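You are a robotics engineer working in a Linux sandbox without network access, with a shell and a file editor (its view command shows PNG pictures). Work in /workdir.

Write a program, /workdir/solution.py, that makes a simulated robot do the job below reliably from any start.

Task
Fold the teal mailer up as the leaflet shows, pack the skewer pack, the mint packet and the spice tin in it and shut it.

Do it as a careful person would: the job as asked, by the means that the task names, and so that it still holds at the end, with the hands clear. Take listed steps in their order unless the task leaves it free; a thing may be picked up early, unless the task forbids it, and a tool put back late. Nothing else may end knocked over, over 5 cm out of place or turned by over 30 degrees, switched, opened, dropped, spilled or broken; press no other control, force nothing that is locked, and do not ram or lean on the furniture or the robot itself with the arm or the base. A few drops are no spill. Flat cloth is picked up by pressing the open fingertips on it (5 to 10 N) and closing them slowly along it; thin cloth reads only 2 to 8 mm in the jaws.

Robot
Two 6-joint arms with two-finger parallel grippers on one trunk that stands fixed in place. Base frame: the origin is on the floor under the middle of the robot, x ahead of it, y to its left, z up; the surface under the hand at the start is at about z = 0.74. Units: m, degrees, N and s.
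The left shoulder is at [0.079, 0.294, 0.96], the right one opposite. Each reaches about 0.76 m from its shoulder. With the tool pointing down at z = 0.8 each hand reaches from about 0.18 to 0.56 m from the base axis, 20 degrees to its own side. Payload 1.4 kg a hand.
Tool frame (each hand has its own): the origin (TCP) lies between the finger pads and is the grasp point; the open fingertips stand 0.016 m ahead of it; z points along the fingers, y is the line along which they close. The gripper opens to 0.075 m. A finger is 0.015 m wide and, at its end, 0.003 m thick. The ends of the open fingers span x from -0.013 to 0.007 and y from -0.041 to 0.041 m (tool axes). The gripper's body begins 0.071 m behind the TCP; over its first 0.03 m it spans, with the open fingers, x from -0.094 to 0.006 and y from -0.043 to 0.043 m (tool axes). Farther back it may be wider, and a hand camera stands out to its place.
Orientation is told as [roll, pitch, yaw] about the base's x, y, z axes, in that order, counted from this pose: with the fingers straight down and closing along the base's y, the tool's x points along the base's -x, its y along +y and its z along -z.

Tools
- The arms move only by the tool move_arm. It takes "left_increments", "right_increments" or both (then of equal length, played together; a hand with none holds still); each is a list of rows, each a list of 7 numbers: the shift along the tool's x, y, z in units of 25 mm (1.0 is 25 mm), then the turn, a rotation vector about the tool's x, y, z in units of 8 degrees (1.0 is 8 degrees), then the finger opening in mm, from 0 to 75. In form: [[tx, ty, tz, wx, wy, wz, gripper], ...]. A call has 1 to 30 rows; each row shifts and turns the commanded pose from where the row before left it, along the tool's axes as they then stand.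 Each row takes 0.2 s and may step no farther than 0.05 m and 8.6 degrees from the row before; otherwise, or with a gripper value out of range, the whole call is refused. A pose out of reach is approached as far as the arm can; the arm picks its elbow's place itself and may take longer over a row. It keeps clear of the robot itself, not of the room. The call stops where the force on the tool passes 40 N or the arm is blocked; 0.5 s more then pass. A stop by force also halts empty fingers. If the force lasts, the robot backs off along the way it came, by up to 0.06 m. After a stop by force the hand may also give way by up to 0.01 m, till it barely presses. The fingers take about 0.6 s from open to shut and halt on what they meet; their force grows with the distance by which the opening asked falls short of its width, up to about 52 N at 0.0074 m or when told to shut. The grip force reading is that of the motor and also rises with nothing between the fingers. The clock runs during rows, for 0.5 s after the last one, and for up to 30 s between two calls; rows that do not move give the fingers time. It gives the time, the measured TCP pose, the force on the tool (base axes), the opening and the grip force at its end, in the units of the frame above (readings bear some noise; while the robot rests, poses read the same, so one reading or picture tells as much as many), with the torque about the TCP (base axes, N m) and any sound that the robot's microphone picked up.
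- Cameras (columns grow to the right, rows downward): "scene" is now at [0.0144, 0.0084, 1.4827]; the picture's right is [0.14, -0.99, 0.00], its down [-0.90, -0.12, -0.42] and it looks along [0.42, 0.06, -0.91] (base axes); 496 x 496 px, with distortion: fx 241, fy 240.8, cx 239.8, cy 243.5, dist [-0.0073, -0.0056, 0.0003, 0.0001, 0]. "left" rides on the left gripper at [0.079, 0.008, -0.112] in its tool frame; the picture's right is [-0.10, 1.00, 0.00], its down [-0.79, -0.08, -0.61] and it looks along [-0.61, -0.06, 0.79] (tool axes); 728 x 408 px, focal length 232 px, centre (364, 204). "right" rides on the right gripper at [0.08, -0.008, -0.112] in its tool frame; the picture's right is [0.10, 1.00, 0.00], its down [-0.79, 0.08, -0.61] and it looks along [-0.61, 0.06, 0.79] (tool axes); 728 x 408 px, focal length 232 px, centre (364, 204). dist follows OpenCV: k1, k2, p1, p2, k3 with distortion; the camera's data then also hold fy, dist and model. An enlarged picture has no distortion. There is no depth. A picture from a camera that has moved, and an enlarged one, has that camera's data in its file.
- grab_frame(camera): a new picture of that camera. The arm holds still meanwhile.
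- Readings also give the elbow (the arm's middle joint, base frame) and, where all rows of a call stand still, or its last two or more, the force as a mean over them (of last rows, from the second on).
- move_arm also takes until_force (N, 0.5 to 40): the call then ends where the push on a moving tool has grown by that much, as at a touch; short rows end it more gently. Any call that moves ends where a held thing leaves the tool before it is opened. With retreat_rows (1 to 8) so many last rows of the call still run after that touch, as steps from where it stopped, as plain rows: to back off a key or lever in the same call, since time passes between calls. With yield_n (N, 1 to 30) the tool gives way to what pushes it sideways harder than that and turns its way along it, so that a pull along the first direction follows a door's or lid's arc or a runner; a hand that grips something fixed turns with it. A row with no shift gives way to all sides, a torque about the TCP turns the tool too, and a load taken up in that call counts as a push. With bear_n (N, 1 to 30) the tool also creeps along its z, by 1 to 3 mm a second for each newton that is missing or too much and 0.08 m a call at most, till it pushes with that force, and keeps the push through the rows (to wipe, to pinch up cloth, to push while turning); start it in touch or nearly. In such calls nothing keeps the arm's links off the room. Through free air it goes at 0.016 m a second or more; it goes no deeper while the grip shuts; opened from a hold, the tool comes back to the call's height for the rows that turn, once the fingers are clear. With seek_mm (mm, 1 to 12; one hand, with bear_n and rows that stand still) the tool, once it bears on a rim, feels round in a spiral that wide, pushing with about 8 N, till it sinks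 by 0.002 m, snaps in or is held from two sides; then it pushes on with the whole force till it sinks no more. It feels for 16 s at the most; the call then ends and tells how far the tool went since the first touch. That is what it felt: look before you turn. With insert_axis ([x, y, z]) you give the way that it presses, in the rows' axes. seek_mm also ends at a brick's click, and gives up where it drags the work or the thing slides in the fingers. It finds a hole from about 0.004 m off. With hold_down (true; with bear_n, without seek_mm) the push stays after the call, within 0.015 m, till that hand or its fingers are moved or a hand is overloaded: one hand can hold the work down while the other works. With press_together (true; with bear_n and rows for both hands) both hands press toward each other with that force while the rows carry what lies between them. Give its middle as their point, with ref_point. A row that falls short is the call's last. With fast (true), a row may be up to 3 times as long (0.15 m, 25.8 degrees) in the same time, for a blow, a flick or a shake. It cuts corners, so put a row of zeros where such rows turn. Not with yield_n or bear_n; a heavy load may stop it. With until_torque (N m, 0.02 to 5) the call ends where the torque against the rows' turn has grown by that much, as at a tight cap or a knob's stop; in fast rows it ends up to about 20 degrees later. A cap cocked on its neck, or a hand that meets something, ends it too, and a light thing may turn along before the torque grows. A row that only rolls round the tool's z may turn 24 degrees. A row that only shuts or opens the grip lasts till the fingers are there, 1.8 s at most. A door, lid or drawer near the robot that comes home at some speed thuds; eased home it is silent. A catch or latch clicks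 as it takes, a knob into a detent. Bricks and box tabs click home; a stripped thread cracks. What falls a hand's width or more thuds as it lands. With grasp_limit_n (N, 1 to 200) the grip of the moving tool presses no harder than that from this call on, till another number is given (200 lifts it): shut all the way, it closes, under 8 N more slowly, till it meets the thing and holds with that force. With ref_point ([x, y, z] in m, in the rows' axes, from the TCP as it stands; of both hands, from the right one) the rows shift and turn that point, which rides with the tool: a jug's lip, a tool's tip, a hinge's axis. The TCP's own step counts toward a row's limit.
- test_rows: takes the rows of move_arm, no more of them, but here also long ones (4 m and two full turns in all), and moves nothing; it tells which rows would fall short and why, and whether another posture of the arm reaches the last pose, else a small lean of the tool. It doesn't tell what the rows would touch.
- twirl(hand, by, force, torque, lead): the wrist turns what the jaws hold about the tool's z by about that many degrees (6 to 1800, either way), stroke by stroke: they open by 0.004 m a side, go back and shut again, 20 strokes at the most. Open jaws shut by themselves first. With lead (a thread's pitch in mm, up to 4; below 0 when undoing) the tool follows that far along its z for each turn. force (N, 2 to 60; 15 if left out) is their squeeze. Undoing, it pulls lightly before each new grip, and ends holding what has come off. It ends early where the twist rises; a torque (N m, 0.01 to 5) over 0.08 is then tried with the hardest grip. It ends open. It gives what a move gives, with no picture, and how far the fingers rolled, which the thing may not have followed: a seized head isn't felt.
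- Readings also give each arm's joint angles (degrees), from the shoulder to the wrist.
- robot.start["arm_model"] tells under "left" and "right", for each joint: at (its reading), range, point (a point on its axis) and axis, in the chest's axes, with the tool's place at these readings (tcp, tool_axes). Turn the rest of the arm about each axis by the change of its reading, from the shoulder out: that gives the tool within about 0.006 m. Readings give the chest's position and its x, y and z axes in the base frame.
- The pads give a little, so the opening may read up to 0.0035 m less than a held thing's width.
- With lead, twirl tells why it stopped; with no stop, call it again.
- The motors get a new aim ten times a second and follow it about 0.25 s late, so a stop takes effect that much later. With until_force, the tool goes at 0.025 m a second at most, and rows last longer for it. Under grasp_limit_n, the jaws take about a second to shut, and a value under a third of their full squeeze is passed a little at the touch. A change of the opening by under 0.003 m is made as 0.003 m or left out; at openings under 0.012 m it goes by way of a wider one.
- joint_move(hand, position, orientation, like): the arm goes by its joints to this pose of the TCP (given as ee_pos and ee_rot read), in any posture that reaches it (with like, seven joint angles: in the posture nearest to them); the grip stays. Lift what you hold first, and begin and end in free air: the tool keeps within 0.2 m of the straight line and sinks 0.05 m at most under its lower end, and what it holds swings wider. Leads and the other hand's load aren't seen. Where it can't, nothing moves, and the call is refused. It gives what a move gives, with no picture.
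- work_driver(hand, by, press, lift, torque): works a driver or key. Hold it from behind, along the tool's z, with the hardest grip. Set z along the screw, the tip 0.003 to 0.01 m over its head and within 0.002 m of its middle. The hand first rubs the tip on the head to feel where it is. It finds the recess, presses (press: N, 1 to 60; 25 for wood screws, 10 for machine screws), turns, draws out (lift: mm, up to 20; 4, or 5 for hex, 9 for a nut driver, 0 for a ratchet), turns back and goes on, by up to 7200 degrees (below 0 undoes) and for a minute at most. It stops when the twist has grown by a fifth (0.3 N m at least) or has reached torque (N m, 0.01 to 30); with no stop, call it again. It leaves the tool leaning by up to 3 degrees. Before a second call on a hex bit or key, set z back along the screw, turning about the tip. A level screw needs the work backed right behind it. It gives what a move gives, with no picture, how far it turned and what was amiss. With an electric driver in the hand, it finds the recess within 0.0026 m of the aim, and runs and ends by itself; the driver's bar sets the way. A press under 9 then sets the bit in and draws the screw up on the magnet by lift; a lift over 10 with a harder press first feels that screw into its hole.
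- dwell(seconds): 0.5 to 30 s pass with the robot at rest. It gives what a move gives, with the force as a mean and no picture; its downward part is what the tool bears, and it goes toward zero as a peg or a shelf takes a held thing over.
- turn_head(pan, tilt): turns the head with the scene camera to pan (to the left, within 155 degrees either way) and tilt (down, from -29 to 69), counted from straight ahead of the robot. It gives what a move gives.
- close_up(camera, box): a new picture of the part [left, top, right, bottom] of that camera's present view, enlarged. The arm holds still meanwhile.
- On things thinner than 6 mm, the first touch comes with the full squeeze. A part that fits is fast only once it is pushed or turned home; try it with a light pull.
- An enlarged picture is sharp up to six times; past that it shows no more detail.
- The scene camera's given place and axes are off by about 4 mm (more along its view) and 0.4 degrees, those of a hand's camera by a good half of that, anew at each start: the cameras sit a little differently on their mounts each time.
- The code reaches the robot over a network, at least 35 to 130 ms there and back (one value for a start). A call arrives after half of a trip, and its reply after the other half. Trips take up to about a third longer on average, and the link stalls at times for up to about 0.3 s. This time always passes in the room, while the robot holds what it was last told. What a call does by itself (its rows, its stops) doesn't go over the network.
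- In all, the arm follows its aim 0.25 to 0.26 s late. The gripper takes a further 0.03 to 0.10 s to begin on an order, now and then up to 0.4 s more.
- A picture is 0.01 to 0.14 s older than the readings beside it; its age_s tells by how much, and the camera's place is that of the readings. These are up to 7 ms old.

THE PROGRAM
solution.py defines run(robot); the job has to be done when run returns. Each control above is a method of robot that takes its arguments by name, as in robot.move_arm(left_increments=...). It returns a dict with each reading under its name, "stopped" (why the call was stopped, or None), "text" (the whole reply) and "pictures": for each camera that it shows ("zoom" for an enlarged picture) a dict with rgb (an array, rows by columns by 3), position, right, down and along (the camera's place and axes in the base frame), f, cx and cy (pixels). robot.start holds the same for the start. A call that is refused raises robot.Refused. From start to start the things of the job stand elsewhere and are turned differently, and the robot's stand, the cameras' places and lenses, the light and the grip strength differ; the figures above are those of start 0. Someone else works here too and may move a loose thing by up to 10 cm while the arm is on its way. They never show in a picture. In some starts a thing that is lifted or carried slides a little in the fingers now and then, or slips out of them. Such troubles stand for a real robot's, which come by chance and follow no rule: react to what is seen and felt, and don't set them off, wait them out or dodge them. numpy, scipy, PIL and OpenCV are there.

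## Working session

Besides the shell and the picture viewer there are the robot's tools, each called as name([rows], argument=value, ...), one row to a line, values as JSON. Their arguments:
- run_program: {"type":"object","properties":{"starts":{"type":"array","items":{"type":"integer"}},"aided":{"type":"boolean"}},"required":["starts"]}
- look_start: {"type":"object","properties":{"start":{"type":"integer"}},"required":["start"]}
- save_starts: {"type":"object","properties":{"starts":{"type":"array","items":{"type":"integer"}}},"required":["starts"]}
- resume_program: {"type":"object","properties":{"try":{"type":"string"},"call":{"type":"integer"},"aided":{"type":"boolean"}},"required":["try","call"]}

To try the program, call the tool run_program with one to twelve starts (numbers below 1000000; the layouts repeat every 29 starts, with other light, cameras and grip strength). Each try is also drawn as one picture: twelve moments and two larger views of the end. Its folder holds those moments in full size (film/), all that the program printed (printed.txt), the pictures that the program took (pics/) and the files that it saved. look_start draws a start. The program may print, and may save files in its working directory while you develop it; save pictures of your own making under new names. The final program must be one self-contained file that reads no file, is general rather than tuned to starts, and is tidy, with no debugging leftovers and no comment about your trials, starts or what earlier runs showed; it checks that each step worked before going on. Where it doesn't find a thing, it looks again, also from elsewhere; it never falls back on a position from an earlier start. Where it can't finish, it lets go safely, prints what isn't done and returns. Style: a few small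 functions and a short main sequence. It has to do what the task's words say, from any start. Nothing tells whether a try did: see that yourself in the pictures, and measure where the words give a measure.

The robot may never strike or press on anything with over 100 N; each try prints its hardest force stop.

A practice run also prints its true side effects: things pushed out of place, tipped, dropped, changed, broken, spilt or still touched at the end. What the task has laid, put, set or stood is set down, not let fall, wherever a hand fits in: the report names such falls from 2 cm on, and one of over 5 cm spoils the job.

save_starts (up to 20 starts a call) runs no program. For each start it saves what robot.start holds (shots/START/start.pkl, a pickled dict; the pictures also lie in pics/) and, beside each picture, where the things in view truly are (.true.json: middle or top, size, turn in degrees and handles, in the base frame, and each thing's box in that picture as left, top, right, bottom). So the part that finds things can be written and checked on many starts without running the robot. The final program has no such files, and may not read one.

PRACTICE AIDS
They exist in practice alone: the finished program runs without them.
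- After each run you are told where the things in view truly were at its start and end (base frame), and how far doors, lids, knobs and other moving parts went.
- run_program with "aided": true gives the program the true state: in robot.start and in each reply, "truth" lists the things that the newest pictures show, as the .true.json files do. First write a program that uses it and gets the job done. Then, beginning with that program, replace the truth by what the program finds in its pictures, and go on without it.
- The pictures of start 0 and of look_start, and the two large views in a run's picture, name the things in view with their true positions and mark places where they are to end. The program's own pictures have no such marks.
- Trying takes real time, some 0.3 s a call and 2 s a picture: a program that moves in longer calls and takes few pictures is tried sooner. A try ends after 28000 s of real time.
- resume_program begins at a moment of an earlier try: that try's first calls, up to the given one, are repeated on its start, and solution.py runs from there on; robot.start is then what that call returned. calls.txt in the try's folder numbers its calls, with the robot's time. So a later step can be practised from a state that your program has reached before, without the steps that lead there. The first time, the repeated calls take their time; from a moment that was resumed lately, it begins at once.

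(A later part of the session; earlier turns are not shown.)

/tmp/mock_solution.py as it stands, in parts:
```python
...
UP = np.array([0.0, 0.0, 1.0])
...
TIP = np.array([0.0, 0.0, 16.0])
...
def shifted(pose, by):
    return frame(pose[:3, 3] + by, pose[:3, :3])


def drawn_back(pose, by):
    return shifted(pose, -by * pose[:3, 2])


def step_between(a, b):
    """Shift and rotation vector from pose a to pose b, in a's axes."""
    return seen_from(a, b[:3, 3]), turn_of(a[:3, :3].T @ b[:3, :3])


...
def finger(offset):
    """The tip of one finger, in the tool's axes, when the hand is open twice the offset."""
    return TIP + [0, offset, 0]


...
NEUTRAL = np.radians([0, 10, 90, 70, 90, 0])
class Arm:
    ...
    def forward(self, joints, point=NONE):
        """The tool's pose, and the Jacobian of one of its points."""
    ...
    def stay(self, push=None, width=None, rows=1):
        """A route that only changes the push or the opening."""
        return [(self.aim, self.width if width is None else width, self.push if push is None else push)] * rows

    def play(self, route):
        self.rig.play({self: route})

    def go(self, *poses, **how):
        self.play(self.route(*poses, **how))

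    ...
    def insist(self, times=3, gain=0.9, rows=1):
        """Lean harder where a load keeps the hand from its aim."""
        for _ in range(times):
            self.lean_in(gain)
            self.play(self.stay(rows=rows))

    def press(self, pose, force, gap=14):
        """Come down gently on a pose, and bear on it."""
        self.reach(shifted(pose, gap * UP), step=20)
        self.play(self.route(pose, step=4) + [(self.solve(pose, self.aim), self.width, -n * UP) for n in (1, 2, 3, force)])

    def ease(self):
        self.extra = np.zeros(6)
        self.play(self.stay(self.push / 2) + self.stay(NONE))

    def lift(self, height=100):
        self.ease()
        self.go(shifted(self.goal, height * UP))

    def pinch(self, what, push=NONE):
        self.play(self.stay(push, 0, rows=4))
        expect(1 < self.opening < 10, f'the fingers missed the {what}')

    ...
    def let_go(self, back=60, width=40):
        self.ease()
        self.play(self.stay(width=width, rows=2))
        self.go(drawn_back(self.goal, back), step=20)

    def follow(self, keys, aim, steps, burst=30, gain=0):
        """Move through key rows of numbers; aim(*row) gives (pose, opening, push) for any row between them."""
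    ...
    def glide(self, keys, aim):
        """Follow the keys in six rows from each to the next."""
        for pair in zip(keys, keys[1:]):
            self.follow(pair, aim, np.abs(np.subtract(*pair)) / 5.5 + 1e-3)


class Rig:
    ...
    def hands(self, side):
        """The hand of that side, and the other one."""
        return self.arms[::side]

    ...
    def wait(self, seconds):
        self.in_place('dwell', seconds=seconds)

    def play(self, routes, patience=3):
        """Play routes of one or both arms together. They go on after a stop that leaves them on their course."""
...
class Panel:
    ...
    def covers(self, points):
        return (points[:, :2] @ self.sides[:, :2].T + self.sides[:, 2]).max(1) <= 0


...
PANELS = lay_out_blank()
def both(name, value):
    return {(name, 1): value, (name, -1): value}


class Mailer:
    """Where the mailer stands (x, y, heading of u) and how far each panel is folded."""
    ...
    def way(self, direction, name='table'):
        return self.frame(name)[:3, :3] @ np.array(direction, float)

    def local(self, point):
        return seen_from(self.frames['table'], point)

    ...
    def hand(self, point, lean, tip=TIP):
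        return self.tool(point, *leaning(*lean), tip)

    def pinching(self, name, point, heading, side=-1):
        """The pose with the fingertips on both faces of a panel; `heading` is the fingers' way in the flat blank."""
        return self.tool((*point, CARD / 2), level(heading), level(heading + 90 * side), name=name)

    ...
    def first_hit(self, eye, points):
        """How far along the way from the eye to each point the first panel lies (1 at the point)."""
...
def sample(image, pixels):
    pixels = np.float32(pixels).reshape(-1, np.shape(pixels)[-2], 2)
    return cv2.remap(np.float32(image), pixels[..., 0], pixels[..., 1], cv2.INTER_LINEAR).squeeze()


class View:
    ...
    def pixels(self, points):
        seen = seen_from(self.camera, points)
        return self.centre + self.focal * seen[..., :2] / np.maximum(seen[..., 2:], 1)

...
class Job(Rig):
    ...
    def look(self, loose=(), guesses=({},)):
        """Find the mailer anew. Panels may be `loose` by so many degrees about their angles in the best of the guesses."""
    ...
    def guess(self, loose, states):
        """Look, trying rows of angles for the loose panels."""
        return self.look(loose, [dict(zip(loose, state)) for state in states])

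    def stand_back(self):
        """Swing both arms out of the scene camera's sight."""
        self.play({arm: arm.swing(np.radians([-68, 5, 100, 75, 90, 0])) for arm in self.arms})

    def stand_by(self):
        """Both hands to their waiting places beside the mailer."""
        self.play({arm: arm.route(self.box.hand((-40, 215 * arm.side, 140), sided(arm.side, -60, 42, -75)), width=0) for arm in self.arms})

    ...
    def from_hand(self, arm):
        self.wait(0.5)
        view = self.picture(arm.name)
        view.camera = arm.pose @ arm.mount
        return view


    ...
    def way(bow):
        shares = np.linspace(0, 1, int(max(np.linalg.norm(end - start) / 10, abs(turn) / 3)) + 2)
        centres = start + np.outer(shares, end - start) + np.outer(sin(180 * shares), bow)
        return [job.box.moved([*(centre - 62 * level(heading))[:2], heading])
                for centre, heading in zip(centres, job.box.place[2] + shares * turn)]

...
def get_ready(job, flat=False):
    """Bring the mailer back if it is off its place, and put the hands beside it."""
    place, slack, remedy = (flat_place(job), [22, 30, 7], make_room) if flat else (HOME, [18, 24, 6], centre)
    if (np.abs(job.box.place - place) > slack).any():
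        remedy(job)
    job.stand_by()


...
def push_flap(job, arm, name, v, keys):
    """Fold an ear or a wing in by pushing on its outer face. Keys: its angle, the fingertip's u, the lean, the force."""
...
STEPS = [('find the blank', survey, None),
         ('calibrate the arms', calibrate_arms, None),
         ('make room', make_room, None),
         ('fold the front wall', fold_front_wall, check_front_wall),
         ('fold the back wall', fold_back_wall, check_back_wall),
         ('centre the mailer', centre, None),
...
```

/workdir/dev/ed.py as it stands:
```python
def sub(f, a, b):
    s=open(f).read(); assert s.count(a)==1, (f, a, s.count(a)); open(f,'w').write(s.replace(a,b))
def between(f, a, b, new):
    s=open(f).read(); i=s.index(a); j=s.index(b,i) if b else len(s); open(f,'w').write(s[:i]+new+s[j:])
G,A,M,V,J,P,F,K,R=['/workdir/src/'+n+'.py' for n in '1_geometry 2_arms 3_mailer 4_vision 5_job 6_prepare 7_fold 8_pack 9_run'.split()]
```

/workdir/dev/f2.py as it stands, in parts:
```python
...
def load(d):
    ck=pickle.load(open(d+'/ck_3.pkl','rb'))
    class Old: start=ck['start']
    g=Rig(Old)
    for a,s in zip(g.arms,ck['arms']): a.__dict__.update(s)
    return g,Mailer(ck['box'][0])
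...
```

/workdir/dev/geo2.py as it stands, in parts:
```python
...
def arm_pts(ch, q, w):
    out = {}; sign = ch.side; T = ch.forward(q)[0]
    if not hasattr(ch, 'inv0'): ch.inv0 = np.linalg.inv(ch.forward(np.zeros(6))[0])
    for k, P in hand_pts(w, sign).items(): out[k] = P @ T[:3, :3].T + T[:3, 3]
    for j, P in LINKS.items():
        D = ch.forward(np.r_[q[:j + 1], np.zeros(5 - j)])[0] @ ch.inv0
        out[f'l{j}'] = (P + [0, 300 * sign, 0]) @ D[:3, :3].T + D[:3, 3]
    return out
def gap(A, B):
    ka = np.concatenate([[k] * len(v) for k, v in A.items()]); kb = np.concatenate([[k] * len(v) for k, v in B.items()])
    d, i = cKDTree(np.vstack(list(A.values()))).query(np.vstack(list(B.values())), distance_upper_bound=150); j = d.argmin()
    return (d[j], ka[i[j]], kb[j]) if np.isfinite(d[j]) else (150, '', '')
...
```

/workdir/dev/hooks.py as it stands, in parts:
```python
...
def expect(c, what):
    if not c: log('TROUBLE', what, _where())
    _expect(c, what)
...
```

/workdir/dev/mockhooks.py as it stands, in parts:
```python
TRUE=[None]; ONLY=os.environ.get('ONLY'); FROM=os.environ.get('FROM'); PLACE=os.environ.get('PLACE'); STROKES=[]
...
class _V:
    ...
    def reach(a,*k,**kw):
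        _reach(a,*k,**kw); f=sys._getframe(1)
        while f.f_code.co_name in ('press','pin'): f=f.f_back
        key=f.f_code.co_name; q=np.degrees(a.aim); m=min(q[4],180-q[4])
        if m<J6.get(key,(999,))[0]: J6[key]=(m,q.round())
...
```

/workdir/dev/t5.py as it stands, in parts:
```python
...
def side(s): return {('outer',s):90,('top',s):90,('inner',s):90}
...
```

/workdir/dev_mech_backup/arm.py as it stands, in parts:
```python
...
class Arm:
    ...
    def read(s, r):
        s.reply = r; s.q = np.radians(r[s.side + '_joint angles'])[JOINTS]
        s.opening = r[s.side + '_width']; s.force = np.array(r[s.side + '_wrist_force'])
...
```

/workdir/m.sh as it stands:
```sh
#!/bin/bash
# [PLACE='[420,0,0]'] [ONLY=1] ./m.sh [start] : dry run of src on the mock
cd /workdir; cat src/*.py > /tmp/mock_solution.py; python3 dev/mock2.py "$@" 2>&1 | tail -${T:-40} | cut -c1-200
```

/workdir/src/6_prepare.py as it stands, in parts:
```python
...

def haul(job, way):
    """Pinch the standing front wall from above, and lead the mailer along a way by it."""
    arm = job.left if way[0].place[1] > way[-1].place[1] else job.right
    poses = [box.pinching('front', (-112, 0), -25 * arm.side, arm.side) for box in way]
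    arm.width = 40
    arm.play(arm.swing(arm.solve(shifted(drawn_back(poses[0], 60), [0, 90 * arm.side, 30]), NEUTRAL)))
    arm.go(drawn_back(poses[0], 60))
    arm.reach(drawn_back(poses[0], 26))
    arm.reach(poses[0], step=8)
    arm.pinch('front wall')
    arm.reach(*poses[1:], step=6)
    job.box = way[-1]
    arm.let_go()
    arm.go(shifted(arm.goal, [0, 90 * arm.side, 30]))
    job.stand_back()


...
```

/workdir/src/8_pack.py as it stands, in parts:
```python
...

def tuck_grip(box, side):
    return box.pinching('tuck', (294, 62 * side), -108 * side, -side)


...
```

```bash
cd /workdir; cp -r src src_090; cat > /tmp/e.py <<'E'
exec(open('dev/ed.py').read())
sub(P, '''def haul(job, way):''', '''def take_front(arm, pose):
    arm.go(drawn_back(pose, 60))
    arm.reach(drawn_back(pose, 26))
    arm.reach(pose, step=8)
    arm.pinch('front wall')


def haul(job, way):''')
sub(P, '''    arm.go(drawn_back(poses[0], 60))
    arm.reach(drawn_back(poses[0], 26))
    arm.reach(poses[0], step=8)
    arm.pinch('front wall')
''', '''    take_front(arm, poses[0])
''')
s = open(K).read()
s = s[:s.index('def tuck_grip')] + '''def hold_down(job):
    """Hold the mailer on the table by its front wall, with the left hand out of the lid's way."""
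    job.left.width = 30
    take_front(job.left, job.box.pinching('front', (-116, 45), -48))
    job.left.play(job.left.stay(-8 * UP))


def tuck_grip(box, side):
    return box.pinching('tuck', (294, 62 * side), -108 * side, -side)


def take_tuck(job, arm):
    pose = tuck_grip(job.box, arm.side)
    arm.go(drawn_back(pose, 75), width=32)
    arm.reach(drawn_back(pose, 40), pose, step=15)
    arm.pinch('tuck flap')


def fold_tuck(job):
    get_ready(job)
    hold_down(job)
    box, arm = job.look({'lid': 4, 'tuck': 4}), job.right

    def aim(tuck, lid, back, down):
        return tuck_grip(box.bent({'tuck': tuck, 'lid': lid}), arm.side), 0, box.way([back, 0, -down])

    take_tuck(job, arm)
    start, over = box.angles['tuck'], (128, 1, 2, 4)
    arm.follow([(start, box.angles['lid'], 0, 0), (start + 20, 1, 1, 1), over], aim, [5, 2, 2, 2], burst=6)
    job.wait(6)
    arm.follow([over, (70, 0, 0, 0)], aim, 6)
    arm.let_go(80, 32)
    job.left.let_go(60, 30)
    job.stand_by()


def check_tuck(job):
    expect(job.guess({'tuck': 14, 'lid': 4}, [(70,), (40,), (10,)]).angles['tuck'] > 58, 'the tuck flap has not stayed bent')


WING = [(-10, 188, -80, 62, -90, 0), (15, 188, -77, 61, -92, 3), (90, 188, -68, 60, -100, 4), (130, 188, -55, 58, -110, 3)]


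def wing_angle(job, side):
    return job.guess({('wing', side): 14, 'lid': 4}, [(90,), (50,), (10,)]).angles['wing', side]


def fold_wing(job, side):
    """A wing has to stand nearly square to pass between the wall and the goods, so it is bent further by steps."""
    arm, holder = job.hands(side)
    get_ready(job)
    take_tuck(job, holder)
    holder.play(holder.stay(-6 * UP))
    job.look()
    furthest = 147
    for _ in range(3):
        push_flap(job, arm, ('wing', side), 134, [*WING, (furthest, 188, -47, 60, -110, 3)])
        short = 89 - wing_angle(job, side)
        if not 3 < short < 15:
            break
        furthest += 1.5 * short
    holder.let_go(80, 32)


def check_wing(job, side):
    expect(wing_angle(job, side) > 83, 'a wing has not stayed in')


def lead_tuck_in(job, arm):
    """Squeeze the lid and its tuck flap to a wedge between the fingers, and bring it over to pass behind the front wall."""
    hold_down(job)
    box = job.look()

    def aim(lid, tuck, tilt, width, back, down):
        point = box.local(box.bent({'lid': lid, 'tuck': tuck}).point((294, -15, 0), 'tuck'))
        return box.hand(point, (0, tilt, -90), finger(width / 2)), width, box.way([back, 0, -down])

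    lid, tuck = box.angles['lid'], box.angles['tuck']
    first, bent = (lid - 4, tuck - 4, max(10, 46 - lid), 60, 0, 0), (max(lid, 16), 124, 10, 54, 2, 3.5)
    start = aim(*first)[0]
    arm.go(shifted(start, box.way([-30, -150, 30])), shifted(start, box.way([-20, 0, 30])), width=60)
    arm.reach(start)
    arm.glide([first, (max(lid, 10), 102, 28, 60, 1, 3), bent], aim)
    arm.insist(2, 0.7)
    wedge = (bent[0] + 2, 126, 10, 34, 0.5, 2)
    arm.glide([bent, wedge], aim)
    job.left.let_go(90, 30)
    keys = [(32, 126, 14, 34, 0.5, 2), (45, 126, 25, 34, 0, 2), (58, 121, 34, 35, 0, 2), (67, 114, 40, 39, 0, 2)]
    arm.glide([wedge, *(key for key in keys if key[0] > wedge[0])], aim)


def shut_lid(job):
    get_ready(job)
    arm = job.right

    def on_lid(lid, width):
        point = job.box.local(job.box.bent({'lid': lid}).point((226, -8, 0), 'lid'))
        return job.box.hand(point, (0, 30, -90), finger(-width / 2))

    if job.look().angles['lid'] < 66:
        lead_tuck_in(job, arm)
    else:
        arm.go(shifted(on_lid(60, 48), job.box.way([0, -150, 30])), on_lid(60, 48), width=48)
    for lid, width, force in ((74, 48, 2), (80, 60, 3), (88, 66, 4), (90, 66, 8), (90, 66, 14)):
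        arm.go(on_lid(lid, width), width=width, push=-force * UP, step=4)
    job.wait(10)
    arm.lift(90)


def lid_from_the_side(view, box):
    """The mailer with its lid at the angle that best fits the teal that shows above the right wall."""
    points = box.point(list(product(range(-45, 20, 8), [-92], range(72, 170, 2))))
    teal, eye = sample(view.teal, view.pixels(points)) > 0.5, view.camera[:3, 3]
    return max((box.bent({'lid': angle}) for angle in range(92)), key=lambda box: (np.isfinite(box.first_hit(eye, points)) == teal).sum())


def check_lid(job):
    """From above, a lid ajar looks much like a shut one, so a hand's camera looks at it from the side."""
    job.stand_by()
    job.right.reach(job.box.hand((-20, -190, 80), (80, 57, 0)), width=75)
    job.box = lid_from_the_side(job.from_hand(job.right), job.box)
    job.stand_by()
    job.stand_back()
    box = job.guess({'tuck': 8, 'lid': 1}, [(90,), (65,)])
    expect(box.angles['lid'] > 86 and box.angles['tuck'] > 78, 'the lid is not shut')
'''
open(K, 'w').write(s)
E
python3 /tmp/e.py; cat dev/mockhooks.py | cut -c1-200 | head -60
```

```text
TRUE=[None]; ONLY=os.environ.get('ONLY'); FROM=os.environ.get('FROM'); PLACE=os.environ.get('PLACE'); STROKES=[]
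def _survey(job):
    T=r.things; m=T['teal mailer']; job.box=TRUE[0]=Mailer([1000*m['centre'][0],1000*m['centre'][1],wrapped(m['yaw']+90)])
    job.goods={k:np.array([1000*T[k]['centre'][0],1000*T[k]['centre'][1],T[k]['yaw']+(90 if k!='x' else 0)]) for k in GOODS}
    v=View(r.start['pictures']['scene']); w=np.uint8(v.chart(v.wood)>.5); w=cv2.morphologyEx(w,cv2.MORPH_OPEN,np.ones((15,15)))
    k,L,st,_=cv2.connectedComponentsWithStats(w); keep=[i for i in range(1,k) if st[i,4]>500 and st[i,0]<330]; P=CHART[np.isin(L,keep)]
    lo,hi=P.min(0),P.max(0); lo[1]=min(lo[1],hi[1]-1190); job.edge=lo[0]+8; job.table=((CHART>=lo)&(CHART<=hi)).all(-1)&(CHART[...,0]>job.edge)
    x=pickle.load(open('/workdir/dev/leaflets.pkl','rb'))[n][0]
    job.table&=stencil([carry(frame([10*x[0],10*x[1],0],turning(np.radians(x[2])*UP)),[(-97,-210,0),(-97,210,0),(400,210,0),(400,-210,0)])])==0
    job.stand_back(); globals()['JOB']=job
def _look(job,loose=(),guesses=({},)):
    if END[0] is not None: job.box=END[0]; END[0]=None
    job.box=job.box.bent(guesses[0])
    TRUE[0]=job.box; return job.box
END=[None]; _ls=longest_stroke
def longest_stroke(job,way):
    t=_ls(job,way); END[0]=way[len(t[job.left])-1]; return t
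INBOX={}
def lies_in_box(job,name):
    INBOX[name]=INBOX.get(name,-1)+1
    return [None,np.zeros(3),np.array([3,9.,85 if 'sk' in name else 95]),np.zeros(3)][INBOX[name]]
def _find(job,name): return job.goods[name]
Job.look=_look; Job.find=_find; Job.picture=lambda job,c:None
_slide=slide
def slide(job,tracks):
    _slide(job,tracks); P=list(tracks.values())
    if len(P)==1:
        k=min(job.goods,key=lambda k:np.linalg.norm(job.goods[k][:2]-P[0][0,:2])); job.goods[k]=job.goods[k]+[*(P[0][-1]-P[0][0])[:2],0]; STROKES.append(f'{k[:4]}>{job.goods[k][:2].round()}')
    else: os.environ.get('V') and print([t[[0,-1],:2].round().tolist() for t in P]); STROKES.append(f's{len(P[0])}/{np.linalg.norm(P[0][0]-P[1][0]):.0f}/{max(outward(a,t)[0].max() for a,t in tracks.it
_way=way_to
def way_to(job,place):
    w=_way(job,place); c=clash(footprint(*w[1:]),obstacles(job))
    if c: STROKES.append(f'CLASH{c}')
    return w
calibrate=lambda *a:None
_grip=Arm.grip
def grip(a,width,limit=200):
    _grip(a,width,limit)
    if limit<200: HELD[0]=GOODS.get(sys._getframe(1).f_locals.get('name'),(0,0))[1]
    else: HELD[0]=0
Arm.grip=grip; HELD=[0]; Arm.opening=property(lambda a:max(HELD[0],1000*a.rig.reply[a.name+'_width']))
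def _jump(job):
    job.box=TRUE[0]=Mailer(eval(PLACE)); job.goods={'skewer pack':np.array([330,-430,0.]),'mint packet':np.array([330,480,20.]),'spice tin':np.array([430,480,100.])}
    if os.environ.get('STATE'): job.box=TRUE[0]=job.box.bent({'front':84,'back':85,**both('front ear',float(os.environ.get('EAR',90))),**both('back ear',float(os.environ.get('EAR',90))),('wing',1):12}
def _report(job): print(n,'edge',round(job.edge),'at',job.box.place.round(),*STROKES)
STEPS[0]=('survey',_survey,None)
if PLACE: STEPS[1:3]=[('jump',_jump,None)]
if ONLY: STEPS[1:]=[STEPS[2]]
STEPS.insert(2 if ONLY or PLACE else 3,('report',_report,None))
def carry_out(job,step,check):
    for _ in range(int(os.environ.get('TRIES',1))):
        try: step(job); check and check(job); return True
        except Trouble as t: print('TROUBLE',t)
    return False

if os.environ.get('STEPS'): STEPS[3:]=[STEPS[i] for i in eval(os.environ['STEPS'])]
_rse=raise_side_edge
def raise_side_edge(*a): _rse(*a); return True

class _V:
```

```bash
cd /workdir; sed -n 60,80p dev/mockhooks.py | cut -c1-200; cat >> dev/mockhooks.py <<'E'

def lid_from_the_side(view, box): return box.bent({'lid': 91})
if os.environ.get('PACKED'):
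    _j0 = STEPS[1][1]
    def _j(job):
        _j0(job); job.box = TRUE[0] = job.box.bent({'front': 90, 'back': 90, **both('front ear', 90), **both('back ear', 90), **both('outer', 90), **both('top', 90), **both('inner', 90)}); job.goods = {}; job.unpacked = []
    STEPS[1] = ('jump', _j, None)
E
for p in '[432,0,0]' '[415,-20,5]' '[448,22,-5]'; do echo "== $p"; PLACE=$p PACKED=1 STEPS='[14,15,16,17]' ALL=1 ./m.sh 0; done
```

```text
class _V:
    teal=np.repeat(np.arange(9)[:,None]>3,9,1); pixels=lambda s,p:np.repeat(np.where(p[...,2:]<TABLE+73,6.,1.),2,-1)
Job.from_hand=lambda job,arm:_V()
if os.environ.get('J6'):
    _reach=Arm.reach; J6={}
    def reach(a,*k,**kw):
        _reach(a,*k,**kw); f=sys._getframe(1)
        while f.f_code.co_name in ('press','pin'): f=f.f_back
        key=f.f_code.co_name; q=np.degrees(a.aim); m=min(q[4],180-q[4])
        if m<J6.get(key,(999,))[0]: J6[key]=(m,q.round())
    Arm.reach=reach
    import atexit; atexit.register(lambda:[print(k,v[1]) for k,v in J6.items()])
== [432,0,0]
take_front hit ('top', 1) 1 left finger 90 at 1051,1052
take_front hit ('inner', 1) 1 left finger 90 at 1051,1052
take_front hit front 0 left finger 90 at 1052
hold_down hit front 0 left finger 90 at 1543
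hold_down hit ('front ear', 1) 1 left finger 90 at 1543
hold_down hit ('outer', 1) 0 left finger 90 at 1543
hold_down hit ('top', 1) 2 left finger 90 at 1543
hold_down hit ('inner', 1) 1 left finger 90 at 1543
take_tuck hit front 0 left finger 90 at 1552,1553,1554
take_tuck hit ('front ear', 1) 1 left finger 90 at 1552,1553,1554
take_tuck hit ('outer', 1) 0 left finger 90 at 1552,1553,1554
take_tuck hit ('top', 1) 2 left finger 90 at 1552,1553,1554
take_tuck hit ('inner', 1) 1 left finger 90 at 1552,1553,1554
fold_tuck leaned 23 right[  11.   44.  136.  -85.   20. -115.] at 1567,1569
fold_tuck hit front 0 left finger 90 at 1567,1569,1570,1571
fold_tuck hit ('front ear', 1) 1 left finger 90 at 1567,1569,1570,1571
fold_tuck hit ('outer', 1) 0 left finger 90 at 1567,1569,1570,1571
fold_tuck hit ('top', 1) 2 left finger 90 at 1567,1569,1570,1571
fold_tuck hit ('inner', 1) 1 left finger 90 at 1567,1569,1570,1571
lead_tuck_in hit front 0 left finger 90 at 1619,1620,1622,1625
lead_tuck_in hit ('front ear', 1) 1 left finger 90 at 1619,1620,1622,1625
lead_tuck_in hit ('outer', 1) 0 left finger 90 at 1619,1620,1622,1625
lead_tuck_in hit ('top', 1) 2 left finger 90 at 1619,1620,1622,1625
lead_tuck_in hit ('inner', 1) 1 left finger 90 at 1619,1620,1622,1625
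glide arms 3 cam-finger at 320
glide hit front 0 left finger 90 at 320
glide hit ('front ear', 1) 1 left finger 90 at 320
glide hit ('outer', 1) 0 left finger 90 at 320
glide hit ('top', 1) 2 left finger 90 at 320
glide hit ('inner', 1) 1 left finger 90 at 320
glide ARMS CMD 2 cam-finger at 320
lead_tuck_in arms 18 cam-finger at 1622
glide arms 13 cam-body at 320
lead_tuck_in arms 13 cam-body at 1625
lead_tuck_in ARMS CMD 9 cam-body at 1625
glide arms 11 cam-l3 at 320
shut_lid arms 17 cam-l3 at 1643
shut_lid hit tuck 3 right finger 114 at 1643,1645
shut_lid hit lid 3 right finger 67 at 1643,1645
mock ok 197 s
== [415,-20,5]
take_front hit ('top', 1) 0 left finger 90 at 1051,1052
take_front hit ('inner', 1) 0 left finger 90 at 1051,1052
hold_down hit ('front ear', 1) 0 left finger 90 at 1543
hold_down hit ('outer', 1) 0 left finger 90 at 1543
hold_down hit ('top', 1) 0 left finger 90 at 1543
hold_down hit ('inner', 1) 0 left finger 90 at 1543
take_tuck leaned 3 right[ -1.  40.  63.  85.  19. -99.] at 1552
take_tuck hit ('front ear', 1) 0 left finger 90 at 1552,1553,1554
take_tuck hit ('outer', 1) 0 left finger 90 at 1552,1553,1554
take_tuck hit ('top', 1) 0 left finger 90 at 1552,1553,1554
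take_tuck hit ('inner', 1) 0 left finger 90 at 1552,1553,1554
fold_tuck leaned 23 right[   7.   45.  135.  -85.   10. -115.] at 1567,1569
fold_tuck hit ('front ear', 1) 0 left finger 90 at 1567,1569,1570,1571
fold_tuck hit ('outer', 1) 0 left finger 90 at 1567,1569,1570,1571
fold_tuck hit ('top', 1) 0 left finger 90 at 1567,1569,1570,1571
fold_tuck hit ('inner', 1) 0 left finger 90 at 1567,1569,1570,1571
take_tuck ELBOW 13 left at 1552,1553
fold_wing ELBOW 15 left at 1600
stand_by ELBOW 12 left at 836
lead_tuck_in hit ('front ear', 1) 0 left finger 90 at 1619,1620,1622,1625
lead_tuck_in hit ('outer', 1) 0 left finger 90 at 1619,1620,1622,1625
lead_tuck_in hit ('top', 1) 0 left finger 90 at 1619,1620,1622,1625
lead_tuck_in hit ('inner', 1) 0 left finger 90 at 1619,1620,1622,1625
lead_tuck_in arms 14 cam-finger at 1620,1622
glide arms 1 cam-finger at 320
glide hit ('front ear', 1) 0 left finger 90 at 320
glide hit ('outer', 1) 0 left finger 90 at 320
glide hit ('top', 1) 0 left finger 90 at 320
glide hit ('inner', 1) 0 left finger 90 at 320
glide ARMS CMD 3 cam-finger at 320
glide hit ('wing', 1) 2 left body 90 at 320
lead_tuck_in hit ('wing', 1) 2 left body 90 at 1622
glide arms 9 cam-body at 320
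lead_tuck_in arms 9 cam-body at 1625
lead_tuck_in ARMS CMD 4 cam-body at 1625
lead_tuck_in hit ('wing', 1) 0 left finger 90 at 1625
glide arms 18 cam-l3 at 320
shut_lid hit tuck 3 right finger 114 at 1643,1645
shut_lid hit lid 3 right finger 67 at 1643,1645
mock ok 198 s
== [448,22,-5]
take_front hit ('inner', 1) 1 left finger 90 at 1051,1052
take_front hit front 0 left finger 90 at 1052
hold_down hit front 0 left finger 90 at 1543
hold_down hit ('front ear', 1) 1 left finger 90 at 1543
hold_down hit ('outer', 1) 0 left finger 90 at 1543
hold_down hit ('top', 1) 2 left finger 90 at 1543
hold_down hit ('inner', 1) 1 left finger 90 at 1543
take_tuck hit front 0 left finger 90 at 1552,1553,1554
take_tuck hit ('front ear', 1) 1 left finger 90 at 1552,1553,1554
take_tuck hit ('outer', 1) 0 left finger 90 at 1552,1553,1554
take_tuck hit ('top', 1) 2 left finger 90 at 1552,1553,1554
take_tuck hit ('inner', 1) 1 left finger 90 at 1552,1553,1554
fold_tuck leaned 23 right[  16.   44.  137.  -85.   31. -115.] at 1567,1569
fold_tuck hit front 0 left finger 90 at 1567,1569,1570,1571
fold_tuck hit ('front ear', 1) 1 left finger 90 at 1567,1569,1570,1571
fold_tuck hit ('outer', 1) 0 left finger 90 at 1567,1569,1570,1571
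fold_tuck hit ('top', 1) 2 left finger 90 at 1567,1569,1570,1571
fold_tuck hit ('inner', 1) 1 left finger 90 at 1567,1569,1570,1571
lead_tuck_in hit front 0 left finger 90 at 1619,1620,1622,1625
lead_tuck_in hit ('front ear', 1) 1 left finger 90 at 1619,1620,1622,1625
lead_tuck_in hit ('outer', 1) 0 left finger 90 at 1619,1620,1622,1625
lead_tuck_in hit ('top', 1) 2 left finger 90 at 1619,1620,1622,1625
lead_tuck_in hit ('inner', 1) 1 left finger 90 at 1619,1620,1622,1625
glide arms 3 cam-finger at 320
glide hit front 0 left finger 90 at 320
glide hit ('front ear', 1) 1 left finger 90 at 320
glide hit ('outer', 1) 0 left finger 90 at 320
glide hit ('top', 1) 2 left finger 90 at 320
glide hit ('inner', 1) 1 left finger 90 at 320
glide ARMS CMD 11 cam-finger at 320
glide leaned 3 right[ 42.  65.  20.  85.  97. -44.] at 320
lead_tuck_in arms 15 cam-finger at 1622
glide arms 12 cam-body at 320
lead_tuck_in arms 12 cam-body at 1625
lead_tuck_in ARMS CMD 10 cam-body at 1625
glide arms 10 cam-l3 at 320
glide ARMS CMD 9 cam-l3 at 320
shut_lid hit tuck 3 right finger 114 at 1643,1645
shut_lid hit lid 3 right finger 67 at 1643,1645
mock ok 198 s
```

```bash
cd /workdir; cat dev/geo2.py | cut -c1-220; cat dev/f2.py
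```

```text
"""offline surface points of arm and hand"""
from scipy.spatial import cKDTree
def _boxpts(lo, hi, n=12):
    g = [np.linspace(a, b, max(2, int(abs(b - a) / n) + 2)) for a, b in zip(lo, hi)]
    P = np.stack(np.meshgrid(*g, indexing='ij'), -1).reshape(-1, 3)
    return P[((P == lo) | (P == hi)).any(1)]
def _cyl(a, b, r, n=12):
    a, b = np.array(a, float), np.array(b, float); d = (b - a) / np.linalg.norm(b - a); e = np.cross(d, [.3, .5, .8]); e /= np.linalg.norm(e); f = np.cross(d, e)
    t = np.linspace(0, 1, int(np.linalg.norm(b - a) / n) + 2); w = np.linspace(0, 2 * np.pi, max(5, int(6.3 * r / n)), endpoint=False)
    ring = np.outer(np.cos(w), e) + np.outer(np.sin(w), f)
    return np.vstack([a + (b - a) * k + r * ring for k in t] + [a + r / 2 * ring, b + r / 2 * ring])
_Z = np.arange(16, -56, -3.); _X = np.interp(-_Z, [-16, 0, 20, 32, 44], [-6, -22, -43, -58, -94]); _Y = np.interp(-_Z, [-16, 0, 20, 42, 55], [3, 7, 14, 25, 27])
FINGER = np.array([(x, y, z) for z, x0, y0 in zip(_Z, _X, _Y) for x in np.linspace(x0, 6, max(3, int((6 - x0) / 7))) for y in (0, y0)])
BODY = np.vstack([_boxpts([-94, -45, -85], [6, 45, -56]), _cyl([-44, 0, -85], [-44, 0, -196], 29), _boxpts([-92, -15, -105], [-72, 15, -85])])
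def hand_pts(w, sign=1):
    cam = np.vstack([_cyl([-15, 0, -125], [80, 8 * sign, -125], 6), _boxpts([78, 8 * sign - 13, -133], [104, 8 * sign + 13, -106])])
    return {'finger': np.vstack([FINGER + [0, w / 2, 0], FINGER * [1, -1, 1] - [0, w / 2, 0]]) , 'body': BODY, 'cam': cam}
LINKS = {1: _cyl([80, 0, 960], [80, 0, 1224], 42, 20), 2: np.vstack([_cyl([80, 0, 1224], [20, 0, 1280], 38, 20), _cyl([20, 0, 1280], [20, 0, 1469], 32, 15), _cyl([20, -35, 1469], [20, 35, 1469], 32)]),
         3: np.vstack([_cyl([20, 0, 1469], [-45, 0, 1500], 25), _cyl([-19, 0, 1543], [-80, 0, 1543], 30)])}
def arm_pts(ch, q, w):
    out = {}; sign = ch.side; T = ch.forward(q)[0]
    if not hasattr(ch, 'inv0'): ch.inv0 = np.linalg.inv(ch.forward(np.zeros(6))[0])
    for k, P in hand_pts(w, sign).items(): out[k] = P @ T[:3, :3].T + T[:3, 3]
    for j, P in LINKS.items():
        D = ch.forward(np.r_[q[:j + 1], np.zeros(5 - j)])[0] @ ch.inv0
        out[f'l{j}'] = (P + [0, 300 * sign, 0]) @ D[:3, :3].T + D[:3, 3]
    return out
def gap(A, B):
    ka = np.concatenate([[k] * len(v) for k, v in A.items()]); kb = np.concatenate([[k] * len(v) for k, v in B.items()])
    d, i = cKDTree(np.vstack(list(A.values()))).query(np.vstack(list(B.values())), distance_upper_bound=150); j = d.argmin()
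    return (d[j], ka[i[j]], kb[j]) if np.isfinite(d[j]) else (150, '', '')
def forearm(A, B): return min(gap({'l2': A['l2']}, B)[0], gap({'l2': B['l2']}, A)[0])
import sys,glob,pickle,numpy as np,re
src=''.join(open(f).read() for f in sorted(glob.glob('/workdir/src/*.py'))); exec(src); exec(open('/workdir/dev/geo2.py').read())
np.set_printoptions(precision=0,suppress=True,linewidth=200)
def load(d):
    ck=pickle.load(open(d+'/ck_3.pkl','rb'))
    class Old: start=ck['start']
    g=Rig(Old)
    for a,s in zip(g.arms,ck['arms']): a.__dict__.update(s)
    return g,Mailer(ck['box'][0])
def show(a,box,q,tag):
    P=arm_pts(a,q+a.errors[:6],0); P={k:v+a.errors[6:] for k,v in P.items()}
    hand={k:P[k] for k in ('finger','body','cam')}
    print(tag,np.degrees(q),{k:int(v[:,2].min()-740) for k,v in P.items() if k!='l1'},'self',round(gap({'l2':P['l2']},hand)[0]),gap({'l2':P['l2']},hand)[2],'tip',box.local(carry(a.truly(q,a.errors),TIP)),'z',a.truly(q,a.errors)[:3,2]*100)
if __name__=='__main__':
  g,box=load('runs/086_start11'); a=g.right
  for q in ([32,50,88,33,40,-50],[27,83,29,71,25,-54],[27,88,31,84,30,-58],[27,83,24,65,23,-46],[26,91,28,84,27,-52]): show(a,box,np.radians(q),'log')
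  for d in ('086_start11','086_start2','086_start1'):
    g,box=load('runs/'+d); a=g.right; q=NEUTRAL
    for ang in np.linspace(62,155,21):
        q=a.solve(box.bent({'front':ang}).pinching('front',(-107,-50),47),q)
        if ang>120: show(a,box,q,f'{d[-2:]} {ang:.0f}')
```

```bash
cd /workdir; cat > dev/h1.py <<'E'
exec(open('/workdir/dev/f2.py').read().split("if __name__")[0])
g,_=load('runs/090_start19'); L,R=g.arms
for a in g.arms: a.errors=a.errors*0
FULL={'front':90,'back':90,**both('front ear',90),**both('back ear',90),**both('outer',90),**both('top',90),**both('inner',90)}
def pan(box,n):
    p=PANELS[n]; c=p.corners; G=np.array([(u,v,1.5) for u in np.arange(c[:,0].min(),c[:,0].max()+1,3) for v in np.arange(c[:,1].min(),c[:,1].max()+1,3)])
    return box.point(G[p.covers(G)],n)
def solve(a,T,q=NEUTRAL):
    q=a.solve(T,q,60); return q,np.degrees(np.linalg.norm(step_between(a.forward(q)[0],T)[1]))
PL=([432,0,0],[415,-20,5],[448,22,-5],[415,22,5],[448,-20,-5])
if sys.argv[1]=='hold':
  for v,h in product((45,55,65),(-30,-40,-50,-60)):
    out=[]
    for place in PL:
        box=Mailer(place).bent(FULL); q,e=solve(L,box.pinching('front',(-116,v),h,1)); A=arm_pts(L,q,3); hand={k:A[k] for k in ('finger','body','cam')}
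        wall=gap(hand,{'w':pan(box,('top',1))})[0]; ga=[];gb=[]; qr=NEUTRAL
        for lid,tuck,tilt,w in ((-3,66,44,60),(10,102,28,60),(16,124,10,54),(20,126,10,34)):
            b=box.bent({'lid':lid,'tuck':tuck,**both('wing',90)}); T=box.hand(box.local(b.point((294,-15,0),'tuck')),(0,tilt,-90),finger(w/2)); qr,_=solve(R,T,qr)
            ga.append(gap(A,arm_pts(R,qr,w))[0]); gb.append(gap(hand,{n:pan(b,n) for n in ('tuck',)} | {'w':pan(b,('wing',1))})[0])
        out.append((e,q[2]*57.3,wall,min(ga),min(gb),min(p[:,2].min() for p in hand.values())-740))
    o=np.array(out); print(v,h,'lean/elbow',o.max(0)[:2],'wall/arms/lid/table',o.min(0)[2:],np.degrees(q))
else:
  for v,h,s in product((62,72),(95,100,108,118),(1,-1)):
    out=[]
    for place in PL:
        box=Mailer(place).bent(FULL); q=NEUTRAL; es=[]; gs=[]
        try:
          for t in range(0,141,5):
            b=box.bent({'lid':1,'tuck':t}); q,e=solve(R,b.pinching('tuck',(294,-v),h,s),q); es.append(e)
            if t%35==0 or t==125: A=arm_pts(R,q,3); gs.append(gap({k:A[k] for k in ('finger','body','cam','l3')},{'w':pan(b,('wing',-1)),'l':pan(b,'lid'),'t':pan(b,('top',-1))})[0])
        except Trouble: continue
        out.append([max(es[:10]),es[21],es[25],es[28],*gs])
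    o=np.array(out); print(v,h,s,len(o),'lean 0-45/105/125/140',o.max(0)[:4],'gap 0/35/70/105/125/140',o.min(0)[4:],np.degrees(q))
E
python3 dev/h1.py hold; python3 dev/h1.py tuck
```

```text
45 -30 lean/elbow [  0. 121.] wall/arms/lid/table [31.  0.  1. 53.] [ 33.  34. 102.  29.  64. -59.]
45 -40 lean/elbow [  0. 128.] wall/arms/lid/table [23.  0.  0. 52.] [ 29.  32. 108.  21.  54. -60.]
45 -50 lean/elbow [  0. 134.] wall/arms/lid/table [15.  4.  2. 51.] [ 25.  32. 114.  12.  44. -60.]
45 -60 lean/elbow [  0. 140.] wall/arms/lid/table [ 6. 19.  1. 27.] [ 21.  34. 118.   2.  34. -59.]
55 -30 lean/elbow [  0. 122.] wall/arms/lid/table [22.  0.  1. 53.] [ 32.  33. 103.  30.  63. -60.]
55 -40 lean/elbow [  0. 129.] wall/arms/lid/table [16.  1.  2. 52.] [ 28.  31. 109.  22.  54. -62.]
55 -50 lean/elbow [  0. 135.] wall/arms/lid/table [ 8. 10.  2. 51.] [ 24.  32. 114.  14.  43. -62.]
55 -60 lean/elbow [  0. 140.] wall/arms/lid/table [ 1. 24.  2. 27.] [ 20.  34. 118.   4.  33. -62.]
65 -30 lean/elbow [  0. 123.] wall/arms/lid/table [14.  0.  1. 53.] [ 30.  32. 104.  30.  63. -61.]
65 -40 lean/elbow [  0. 130.] wall/arms/lid/table [ 8.  2.  2. 52.] [ 26.  31. 110.  22.  53. -63.]
65 -50 lean/elbow [  0. 136.] wall/arms/lid/table [ 2. 13.  2. 51.] [ 22.  31. 114.  15.  43. -64.]
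65 -60 lean/elbow [  0. 141.] wall/arms/lid/table [ 2. 29.  5. 27.] [ 18.  33. 118.   7.  33. -65.]
62 95 1 5 lean 0-45/105/125/140 [ 0.  2. 15. 30.] gap 0/35/70/105/125/140 [37. 36. 36. 29. 10.  1.] [   5.   52.  125.  -85.    5. -115.]
62 95 -1 5 lean 0-45/105/125/140 [10.  0.  2.  3.] gap 0/35/70/105/125/140 [1. 0. 1. 1. 1. 1.] [  4.  49. 115. -85.  13.  50.]
62 100 1 5 lean 0-45/105/125/140 [ 0.  5. 17. 31.] gap 0/35/70/105/125/140 [37. 37. 36. 34. 16.  1.] [   5.   51.  125.  -85.    5. -115.]
62 100 -1 5 lean 0-45/105/125/140 [8. 1. 4. 6.] gap 0/35/70/105/125/140 [0. 1. 1. 1. 1. 1.] [  4.  48. 118. -85.  16.  48.]
62 108 1 5 lean 0-45/105/125/140 [ 0.  8. 21. 34.] gap 0/35/70/105/125/140 [37. 37. 36. 34. 26.  7.] [   7.   48.  132.  -85.   15. -115.]
62 108 -1 5 lean 0-45/105/125/140 [ 5.  3.  9. 12.] gap 0/35/70/105/125/140 [1. 5. 2. 1. 0. 0.] [  5.  46. 122. -85.  21.  47.]
62 118 1 5 lean 0-45/105/125/140 [ 0. 13. 26. 39.] gap 0/35/70/105/125/140 [37. 37. 37. 34. 28. 20.] [  10.   43.  140.  -85.   29. -115.]
62 118 -1 5 lean 0-45/105/125/140 [ 2.  7. 15. 20.] gap 0/35/70/105/125/140 [17. 16.  3.  4.  1.  1.] [  5.  44. 127. -85.  27.  46.]
72 95 1 5 lean 0-45/105/125/140 [ 0.  2. 16. 31.] gap 0/35/70/105/125/140 [37. 36. 36. 29. 10.  1.] [   4.   51.  126.  -85.    5. -115.]
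72 95 -1 5 lean 0-45/105/125/140 [9. 2. 3. 4.] gap 0/35/70/105/125/140 [1. 1. 1. 1. 1. 0.] [  3.  49. 115. -85.  11.  50.]
72 100 1 5 lean 0-45/105/125/140 [ 0.  5. 18. 31.] gap 0/35/70/105/125/140 [37. 37. 36. 34. 16.  1.] [   4.   51.  126.  -85.    5. -115.]
72 100 -1 5 lean 0-45/105/125/140 [7. 1. 5. 7.] gap 0/35/70/105/125/140 [1. 0. 1. 1. 1. 0.] [  3.  48. 118. -85.  15.  48.]
72 108 1 5 lean 0-45/105/125/140 [ 0.  8. 21. 35.] gap 0/35/70/105/125/140 [37. 37. 36. 34. 26.  7.] [   5.   48.  132.  -85.   13. -115.]
72 108 -1 5 lean 0-45/105/125/140 [ 4.  3.  9. 12.] gap 0/35/70/105/125/140 [5. 7. 2. 2. 1. 0.] [  3.  46. 122. -85.  19.  47.]
72 118 1 5 lean 0-45/105/125/140 [ 0. 13. 26. 39.] gap 0/35/70/105/125/140 [37. 37. 37. 34. 28. 20.] [   8.   43.  140.  -85.   26. -115.]
72 118 -1 5 lean 0-45/105/125/140 [ 1.  7. 15. 20.] gap 0/35/70/105/125/140 [23. 22. 10.  8.  5.  1.] [  4.  43. 127. -85.  25.  46.]
```

```bash
cd /workdir; cat > /tmp/h2.py <<'E'
exec(open('/workdir/dev/h1.py').read().split("if sys.argv")[0])
print(np.degrees(L.limits))
for h,t,u in product((-90,-80,-70),(42,48),(-15,)):
    out=[]
    for place in PL:
        box=Mailer(place).bent(FULL); T=box.hand((u,101,73),(h,t,180),TIP+[-6,0,0]); q=L.solve(T,np.radians([20,30,110,20,50,100]),60); e=np.degrees(np.linalg.norm(step_between(L.forward(q)[0],T)[1]))
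        A=arm_pts(L,q,60); hand={k:A[k] for k in ('finger','body','cam')}
        ga=[];gb=[]; qr=NEUTRAL
        for lid,tuck,tilt,w in ((-3,66,44,60),(10,102,28,60),(16,124,10,54),(20,126,10,34)):
            b=box.bent({'lid':lid,'tuck':tuck,**both('wing',90)}); T=box.hand(box.local(b.point((294,-15,0),'tuck')),(0,tilt,-90),finger(w/2)); qr,_=solve(R,T,qr)
            ga.append(gap(A,arm_pts(R,qr,w))[0]); gb.append(gap(hand,{n:pan(b,n) for n in ('tuck',)} | {'w':pan(b,('wing',1))})[0])
        b=box.bent({('wing',1):14}); gw=gap(hand,{'w':pan(b,('wing',1))})[0]
        out.append((e,q[2]*57.3,q[5]*57.3,min(ga),min(gb),gw,min(p[:,2].min() for p in hand.values())-740))
    o=np.array(out); print(h,t,u,'lean/elbow/J6',o.max(0)[:3],'arms/lid/flatwing/table',o.min(0)[3:],np.degrees(q))
for lid,h in product((-10,-20),(100,108)):
    out=[]
    for place in PL:
        box=Mailer(place).bent(FULL); q=NEUTRAL; es=[]; gs=[]
        for t in range(0,131,5):
            b=box.bent({'lid':lid*np.clip((t-40)/70,0,1),'tuck':t}); q,e=solve(R,b.pinching('tuck',(294,-62),h,1),q); es.append(e)
            if t in(110,120,130): A=arm_pts(R,q,3); gs.append(gap({k:A[k] for k in ('finger','body','cam','l3')},{'w':pan(b,('wing',-1)),'l':pan(b,'lid'),'t':pan(b,('top',-1))})[0])
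        out.append([max(es[:20]),es[22],es[24],es[26],*gs])
    o=np.array(out); print(lid,h,'lean <100/110/120/130',o.max(0)[:4],'gap',o.min(0)[4:],np.degrees(q))
E
python3 /tmp/h2.py
```

```text
[[-148.  -88.    2.  -88.    2. -118.]
 [ 173.  118.  175.   88.  178.  118.]]
-90 42 -15 lean/elbow/J6 [  0. 126. 113.] arms/lid/flatwing/table [22.  2.  7. 59.] [ 10.  43. 100.  33.  48.  96.]
-90 48 -15 lean/elbow/J6 [  0. 128. 113.] arms/lid/flatwing/table [39.  2.  6. 48.] [  8.  45. 100.  31.  42.  95.]
-80 42 -15 lean/elbow/J6 [  9. 133. 115.] arms/lid/flatwing/table [18.  2.  6. 58.] [ 11.  37. 111.  18.  50. 110.]
-80 48 -15 lean/elbow/J6 [  9. 135. 115.] arms/lid/flatwing/table [35.  2.  7. 48.] [  9.  39. 113.  13.  44. 110.]
-70 42 -15 lean/elbow/J6 [ 19. 133. 115.] arms/lid/flatwing/table [15.  2.  6. 57.] [ 11.  35. 115.  14.  51. 115.]
-70 48 -15 lean/elbow/J6 [ 19. 135. 115.] arms/lid/flatwing/table [31.  3.  6. 48.] [  9.  37. 117.   8.  45. 115.]
-10 100 lean <100/110/120/130 [ 0.  2.  5. 10.] gap [31. 20. 10.] [   7.   47.  131.  -85.   18. -115.]
-10 108 lean <100/110/120/130 [ 0.  5.  9. 14.] gap [33. 29. 20.] [   9.   44.  136.  -85.   26. -115.]
-20 100 lean <100/110/120/130 [0. 0. 2. 4.] gap [30. 20. 10.] [   7.   47.  129.  -85.   21. -111.]
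-20 108 lean <100/110/120/130 [0. 0. 4. 8.] gap [33. 29. 19.] [   9.   45.  133.  -85.   30. -112.]
```

```bash
cd /workdir; cp src_090/6_prepare.py src/6_prepare.py; cat > /tmp/e.py <<'E'
exec(open('dev/ed.py').read())
between(K, 'def hold_down', 'def tuck_grip', '''def hold_down(job):
    """Bear on the top of the left wall with two fingertips, clear of the lid's way at first."""
    pose = job.box.hand((-29, 101, 73), (-90, 48, 180), TIP + [-7, 0, 0])
    job.left.go(shifted(drawn_back(pose, 80), 20 * UP), width=40)
    job.left.press(pose, 11)


def let_up(job):
    job.left.ease()
    job.left.go(*(shifted(job.left.goal, job.box.way(way)) for way in ([0, 8, 14], [0, 90, 75])), step=20)


''')
between(K, '    start, over = box.angles', 'def check_tuck', '''    start, over = box.angles['tuck'], (124, -20, 1, 5)
    arm.follow([(start, box.angles['lid'], 0, 0), (start + 30, 0, 1, 2), over], aim, [5, 3, 2, 2], burst=6)
    job.wait(6)
    arm.follow([over, (66, 1, 0, 0)], aim, 6)
    arm.let_go(80, 32)
    let_up(job)
    job.stand_by()


''')
sub(K, "    job.left.let_go(90, 30)\n", "    let_up(job)\n")
E
python3 /tmp/e.py; cat dev/ed.py; for p in '[432,0,0]' '[415,-20,5]' '[448,22,-5]' '[448,-22,5]'; do echo "== $p"; PLACE=$p PACKED=1 STEPS='[14,15,16,17]' ALL=1 ./m.sh 0; done
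```

```text
def sub(f, a, b):
    s=open(f).read(); assert s.count(a)==1, (f, a, s.count(a)); open(f,'w').write(s.replace(a,b))
def between(f, a, b, new):
    s=open(f).read(); i=s.index(a); j=s.index(b,i) if b else len(s); open(f,'w').write(s[:i]+new+s[j:])
G,A,M,V,J,P,F,K,R=['/workdir/src/'+n+'.py' for n in '1_geometry 2_arms 3_mailer 4_vision 5_job 6_prepare 7_fold 8_pack 9_run'.split()]
== [432,0,0]
0 edge 204 at [432.   0.   0.]
The mailer is folded, packed and shut.
fold_tuck leaned 5 right[  12.   44.  133.  -85.   29. -105.] at 1568,1570
shut_lid hit tuck 3 right finger 114 at 1644,1646
shut_lid hit lid 3 right finger 67 at 1644,1646
mock ok 194 s
== [415,-20,5]
0 edge 204 at [415. -20.   5.]
The mailer is folded, packed and shut.
take_tuck leaned 3 right[ -1.  40.  63.  85.  19. -99.] at 1553
fold_tuck leaned 5 right[   9.   43.  134.  -85.   21. -105.] at 1568,1570
take_tuck ELBOW 13 left at 1553,1554
fold_wing ELBOW 15 left at 1601
stand_by ELBOW 12 left at 836
shut_lid hit tuck 3 right finger 114 at 1644,1646
shut_lid hit lid 3 right finger 67 at 1644,1646
mock ok 194 s
== [448,22,-5]
0 edge 204 at [448.  22.  -5.]
The mailer is folded, packed and shut.
fold_tuck leaned 5 right[  17.   44.  133.  -85.   38. -104.] at 1568,1570
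glide leaned 3 right[ 42.  65.  20.  85.  97. -44.] at 320
shut_lid hit tuck 3 right finger 114 at 1644,1646
shut_lid hit lid 3 right finger 67 at 1644,1646
mock ok 194 s
== [448,-22,5]
0 edge 204 at [448. -22.   5.]
The mailer is folded, packed and shut.
take_tuck leaned 5 right[ -1.  46.  51.  85.  18. -94.] at 1553
fold_tuck leaned 4 right[   8.   48.  125.  -85.   20. -102.] at 1568
shut_lid hit tuck 3 right finger 114 at 1644,1646
shut_lid hit lid 3 right finger 67 at 1644,1646
mock ok 195 s
```

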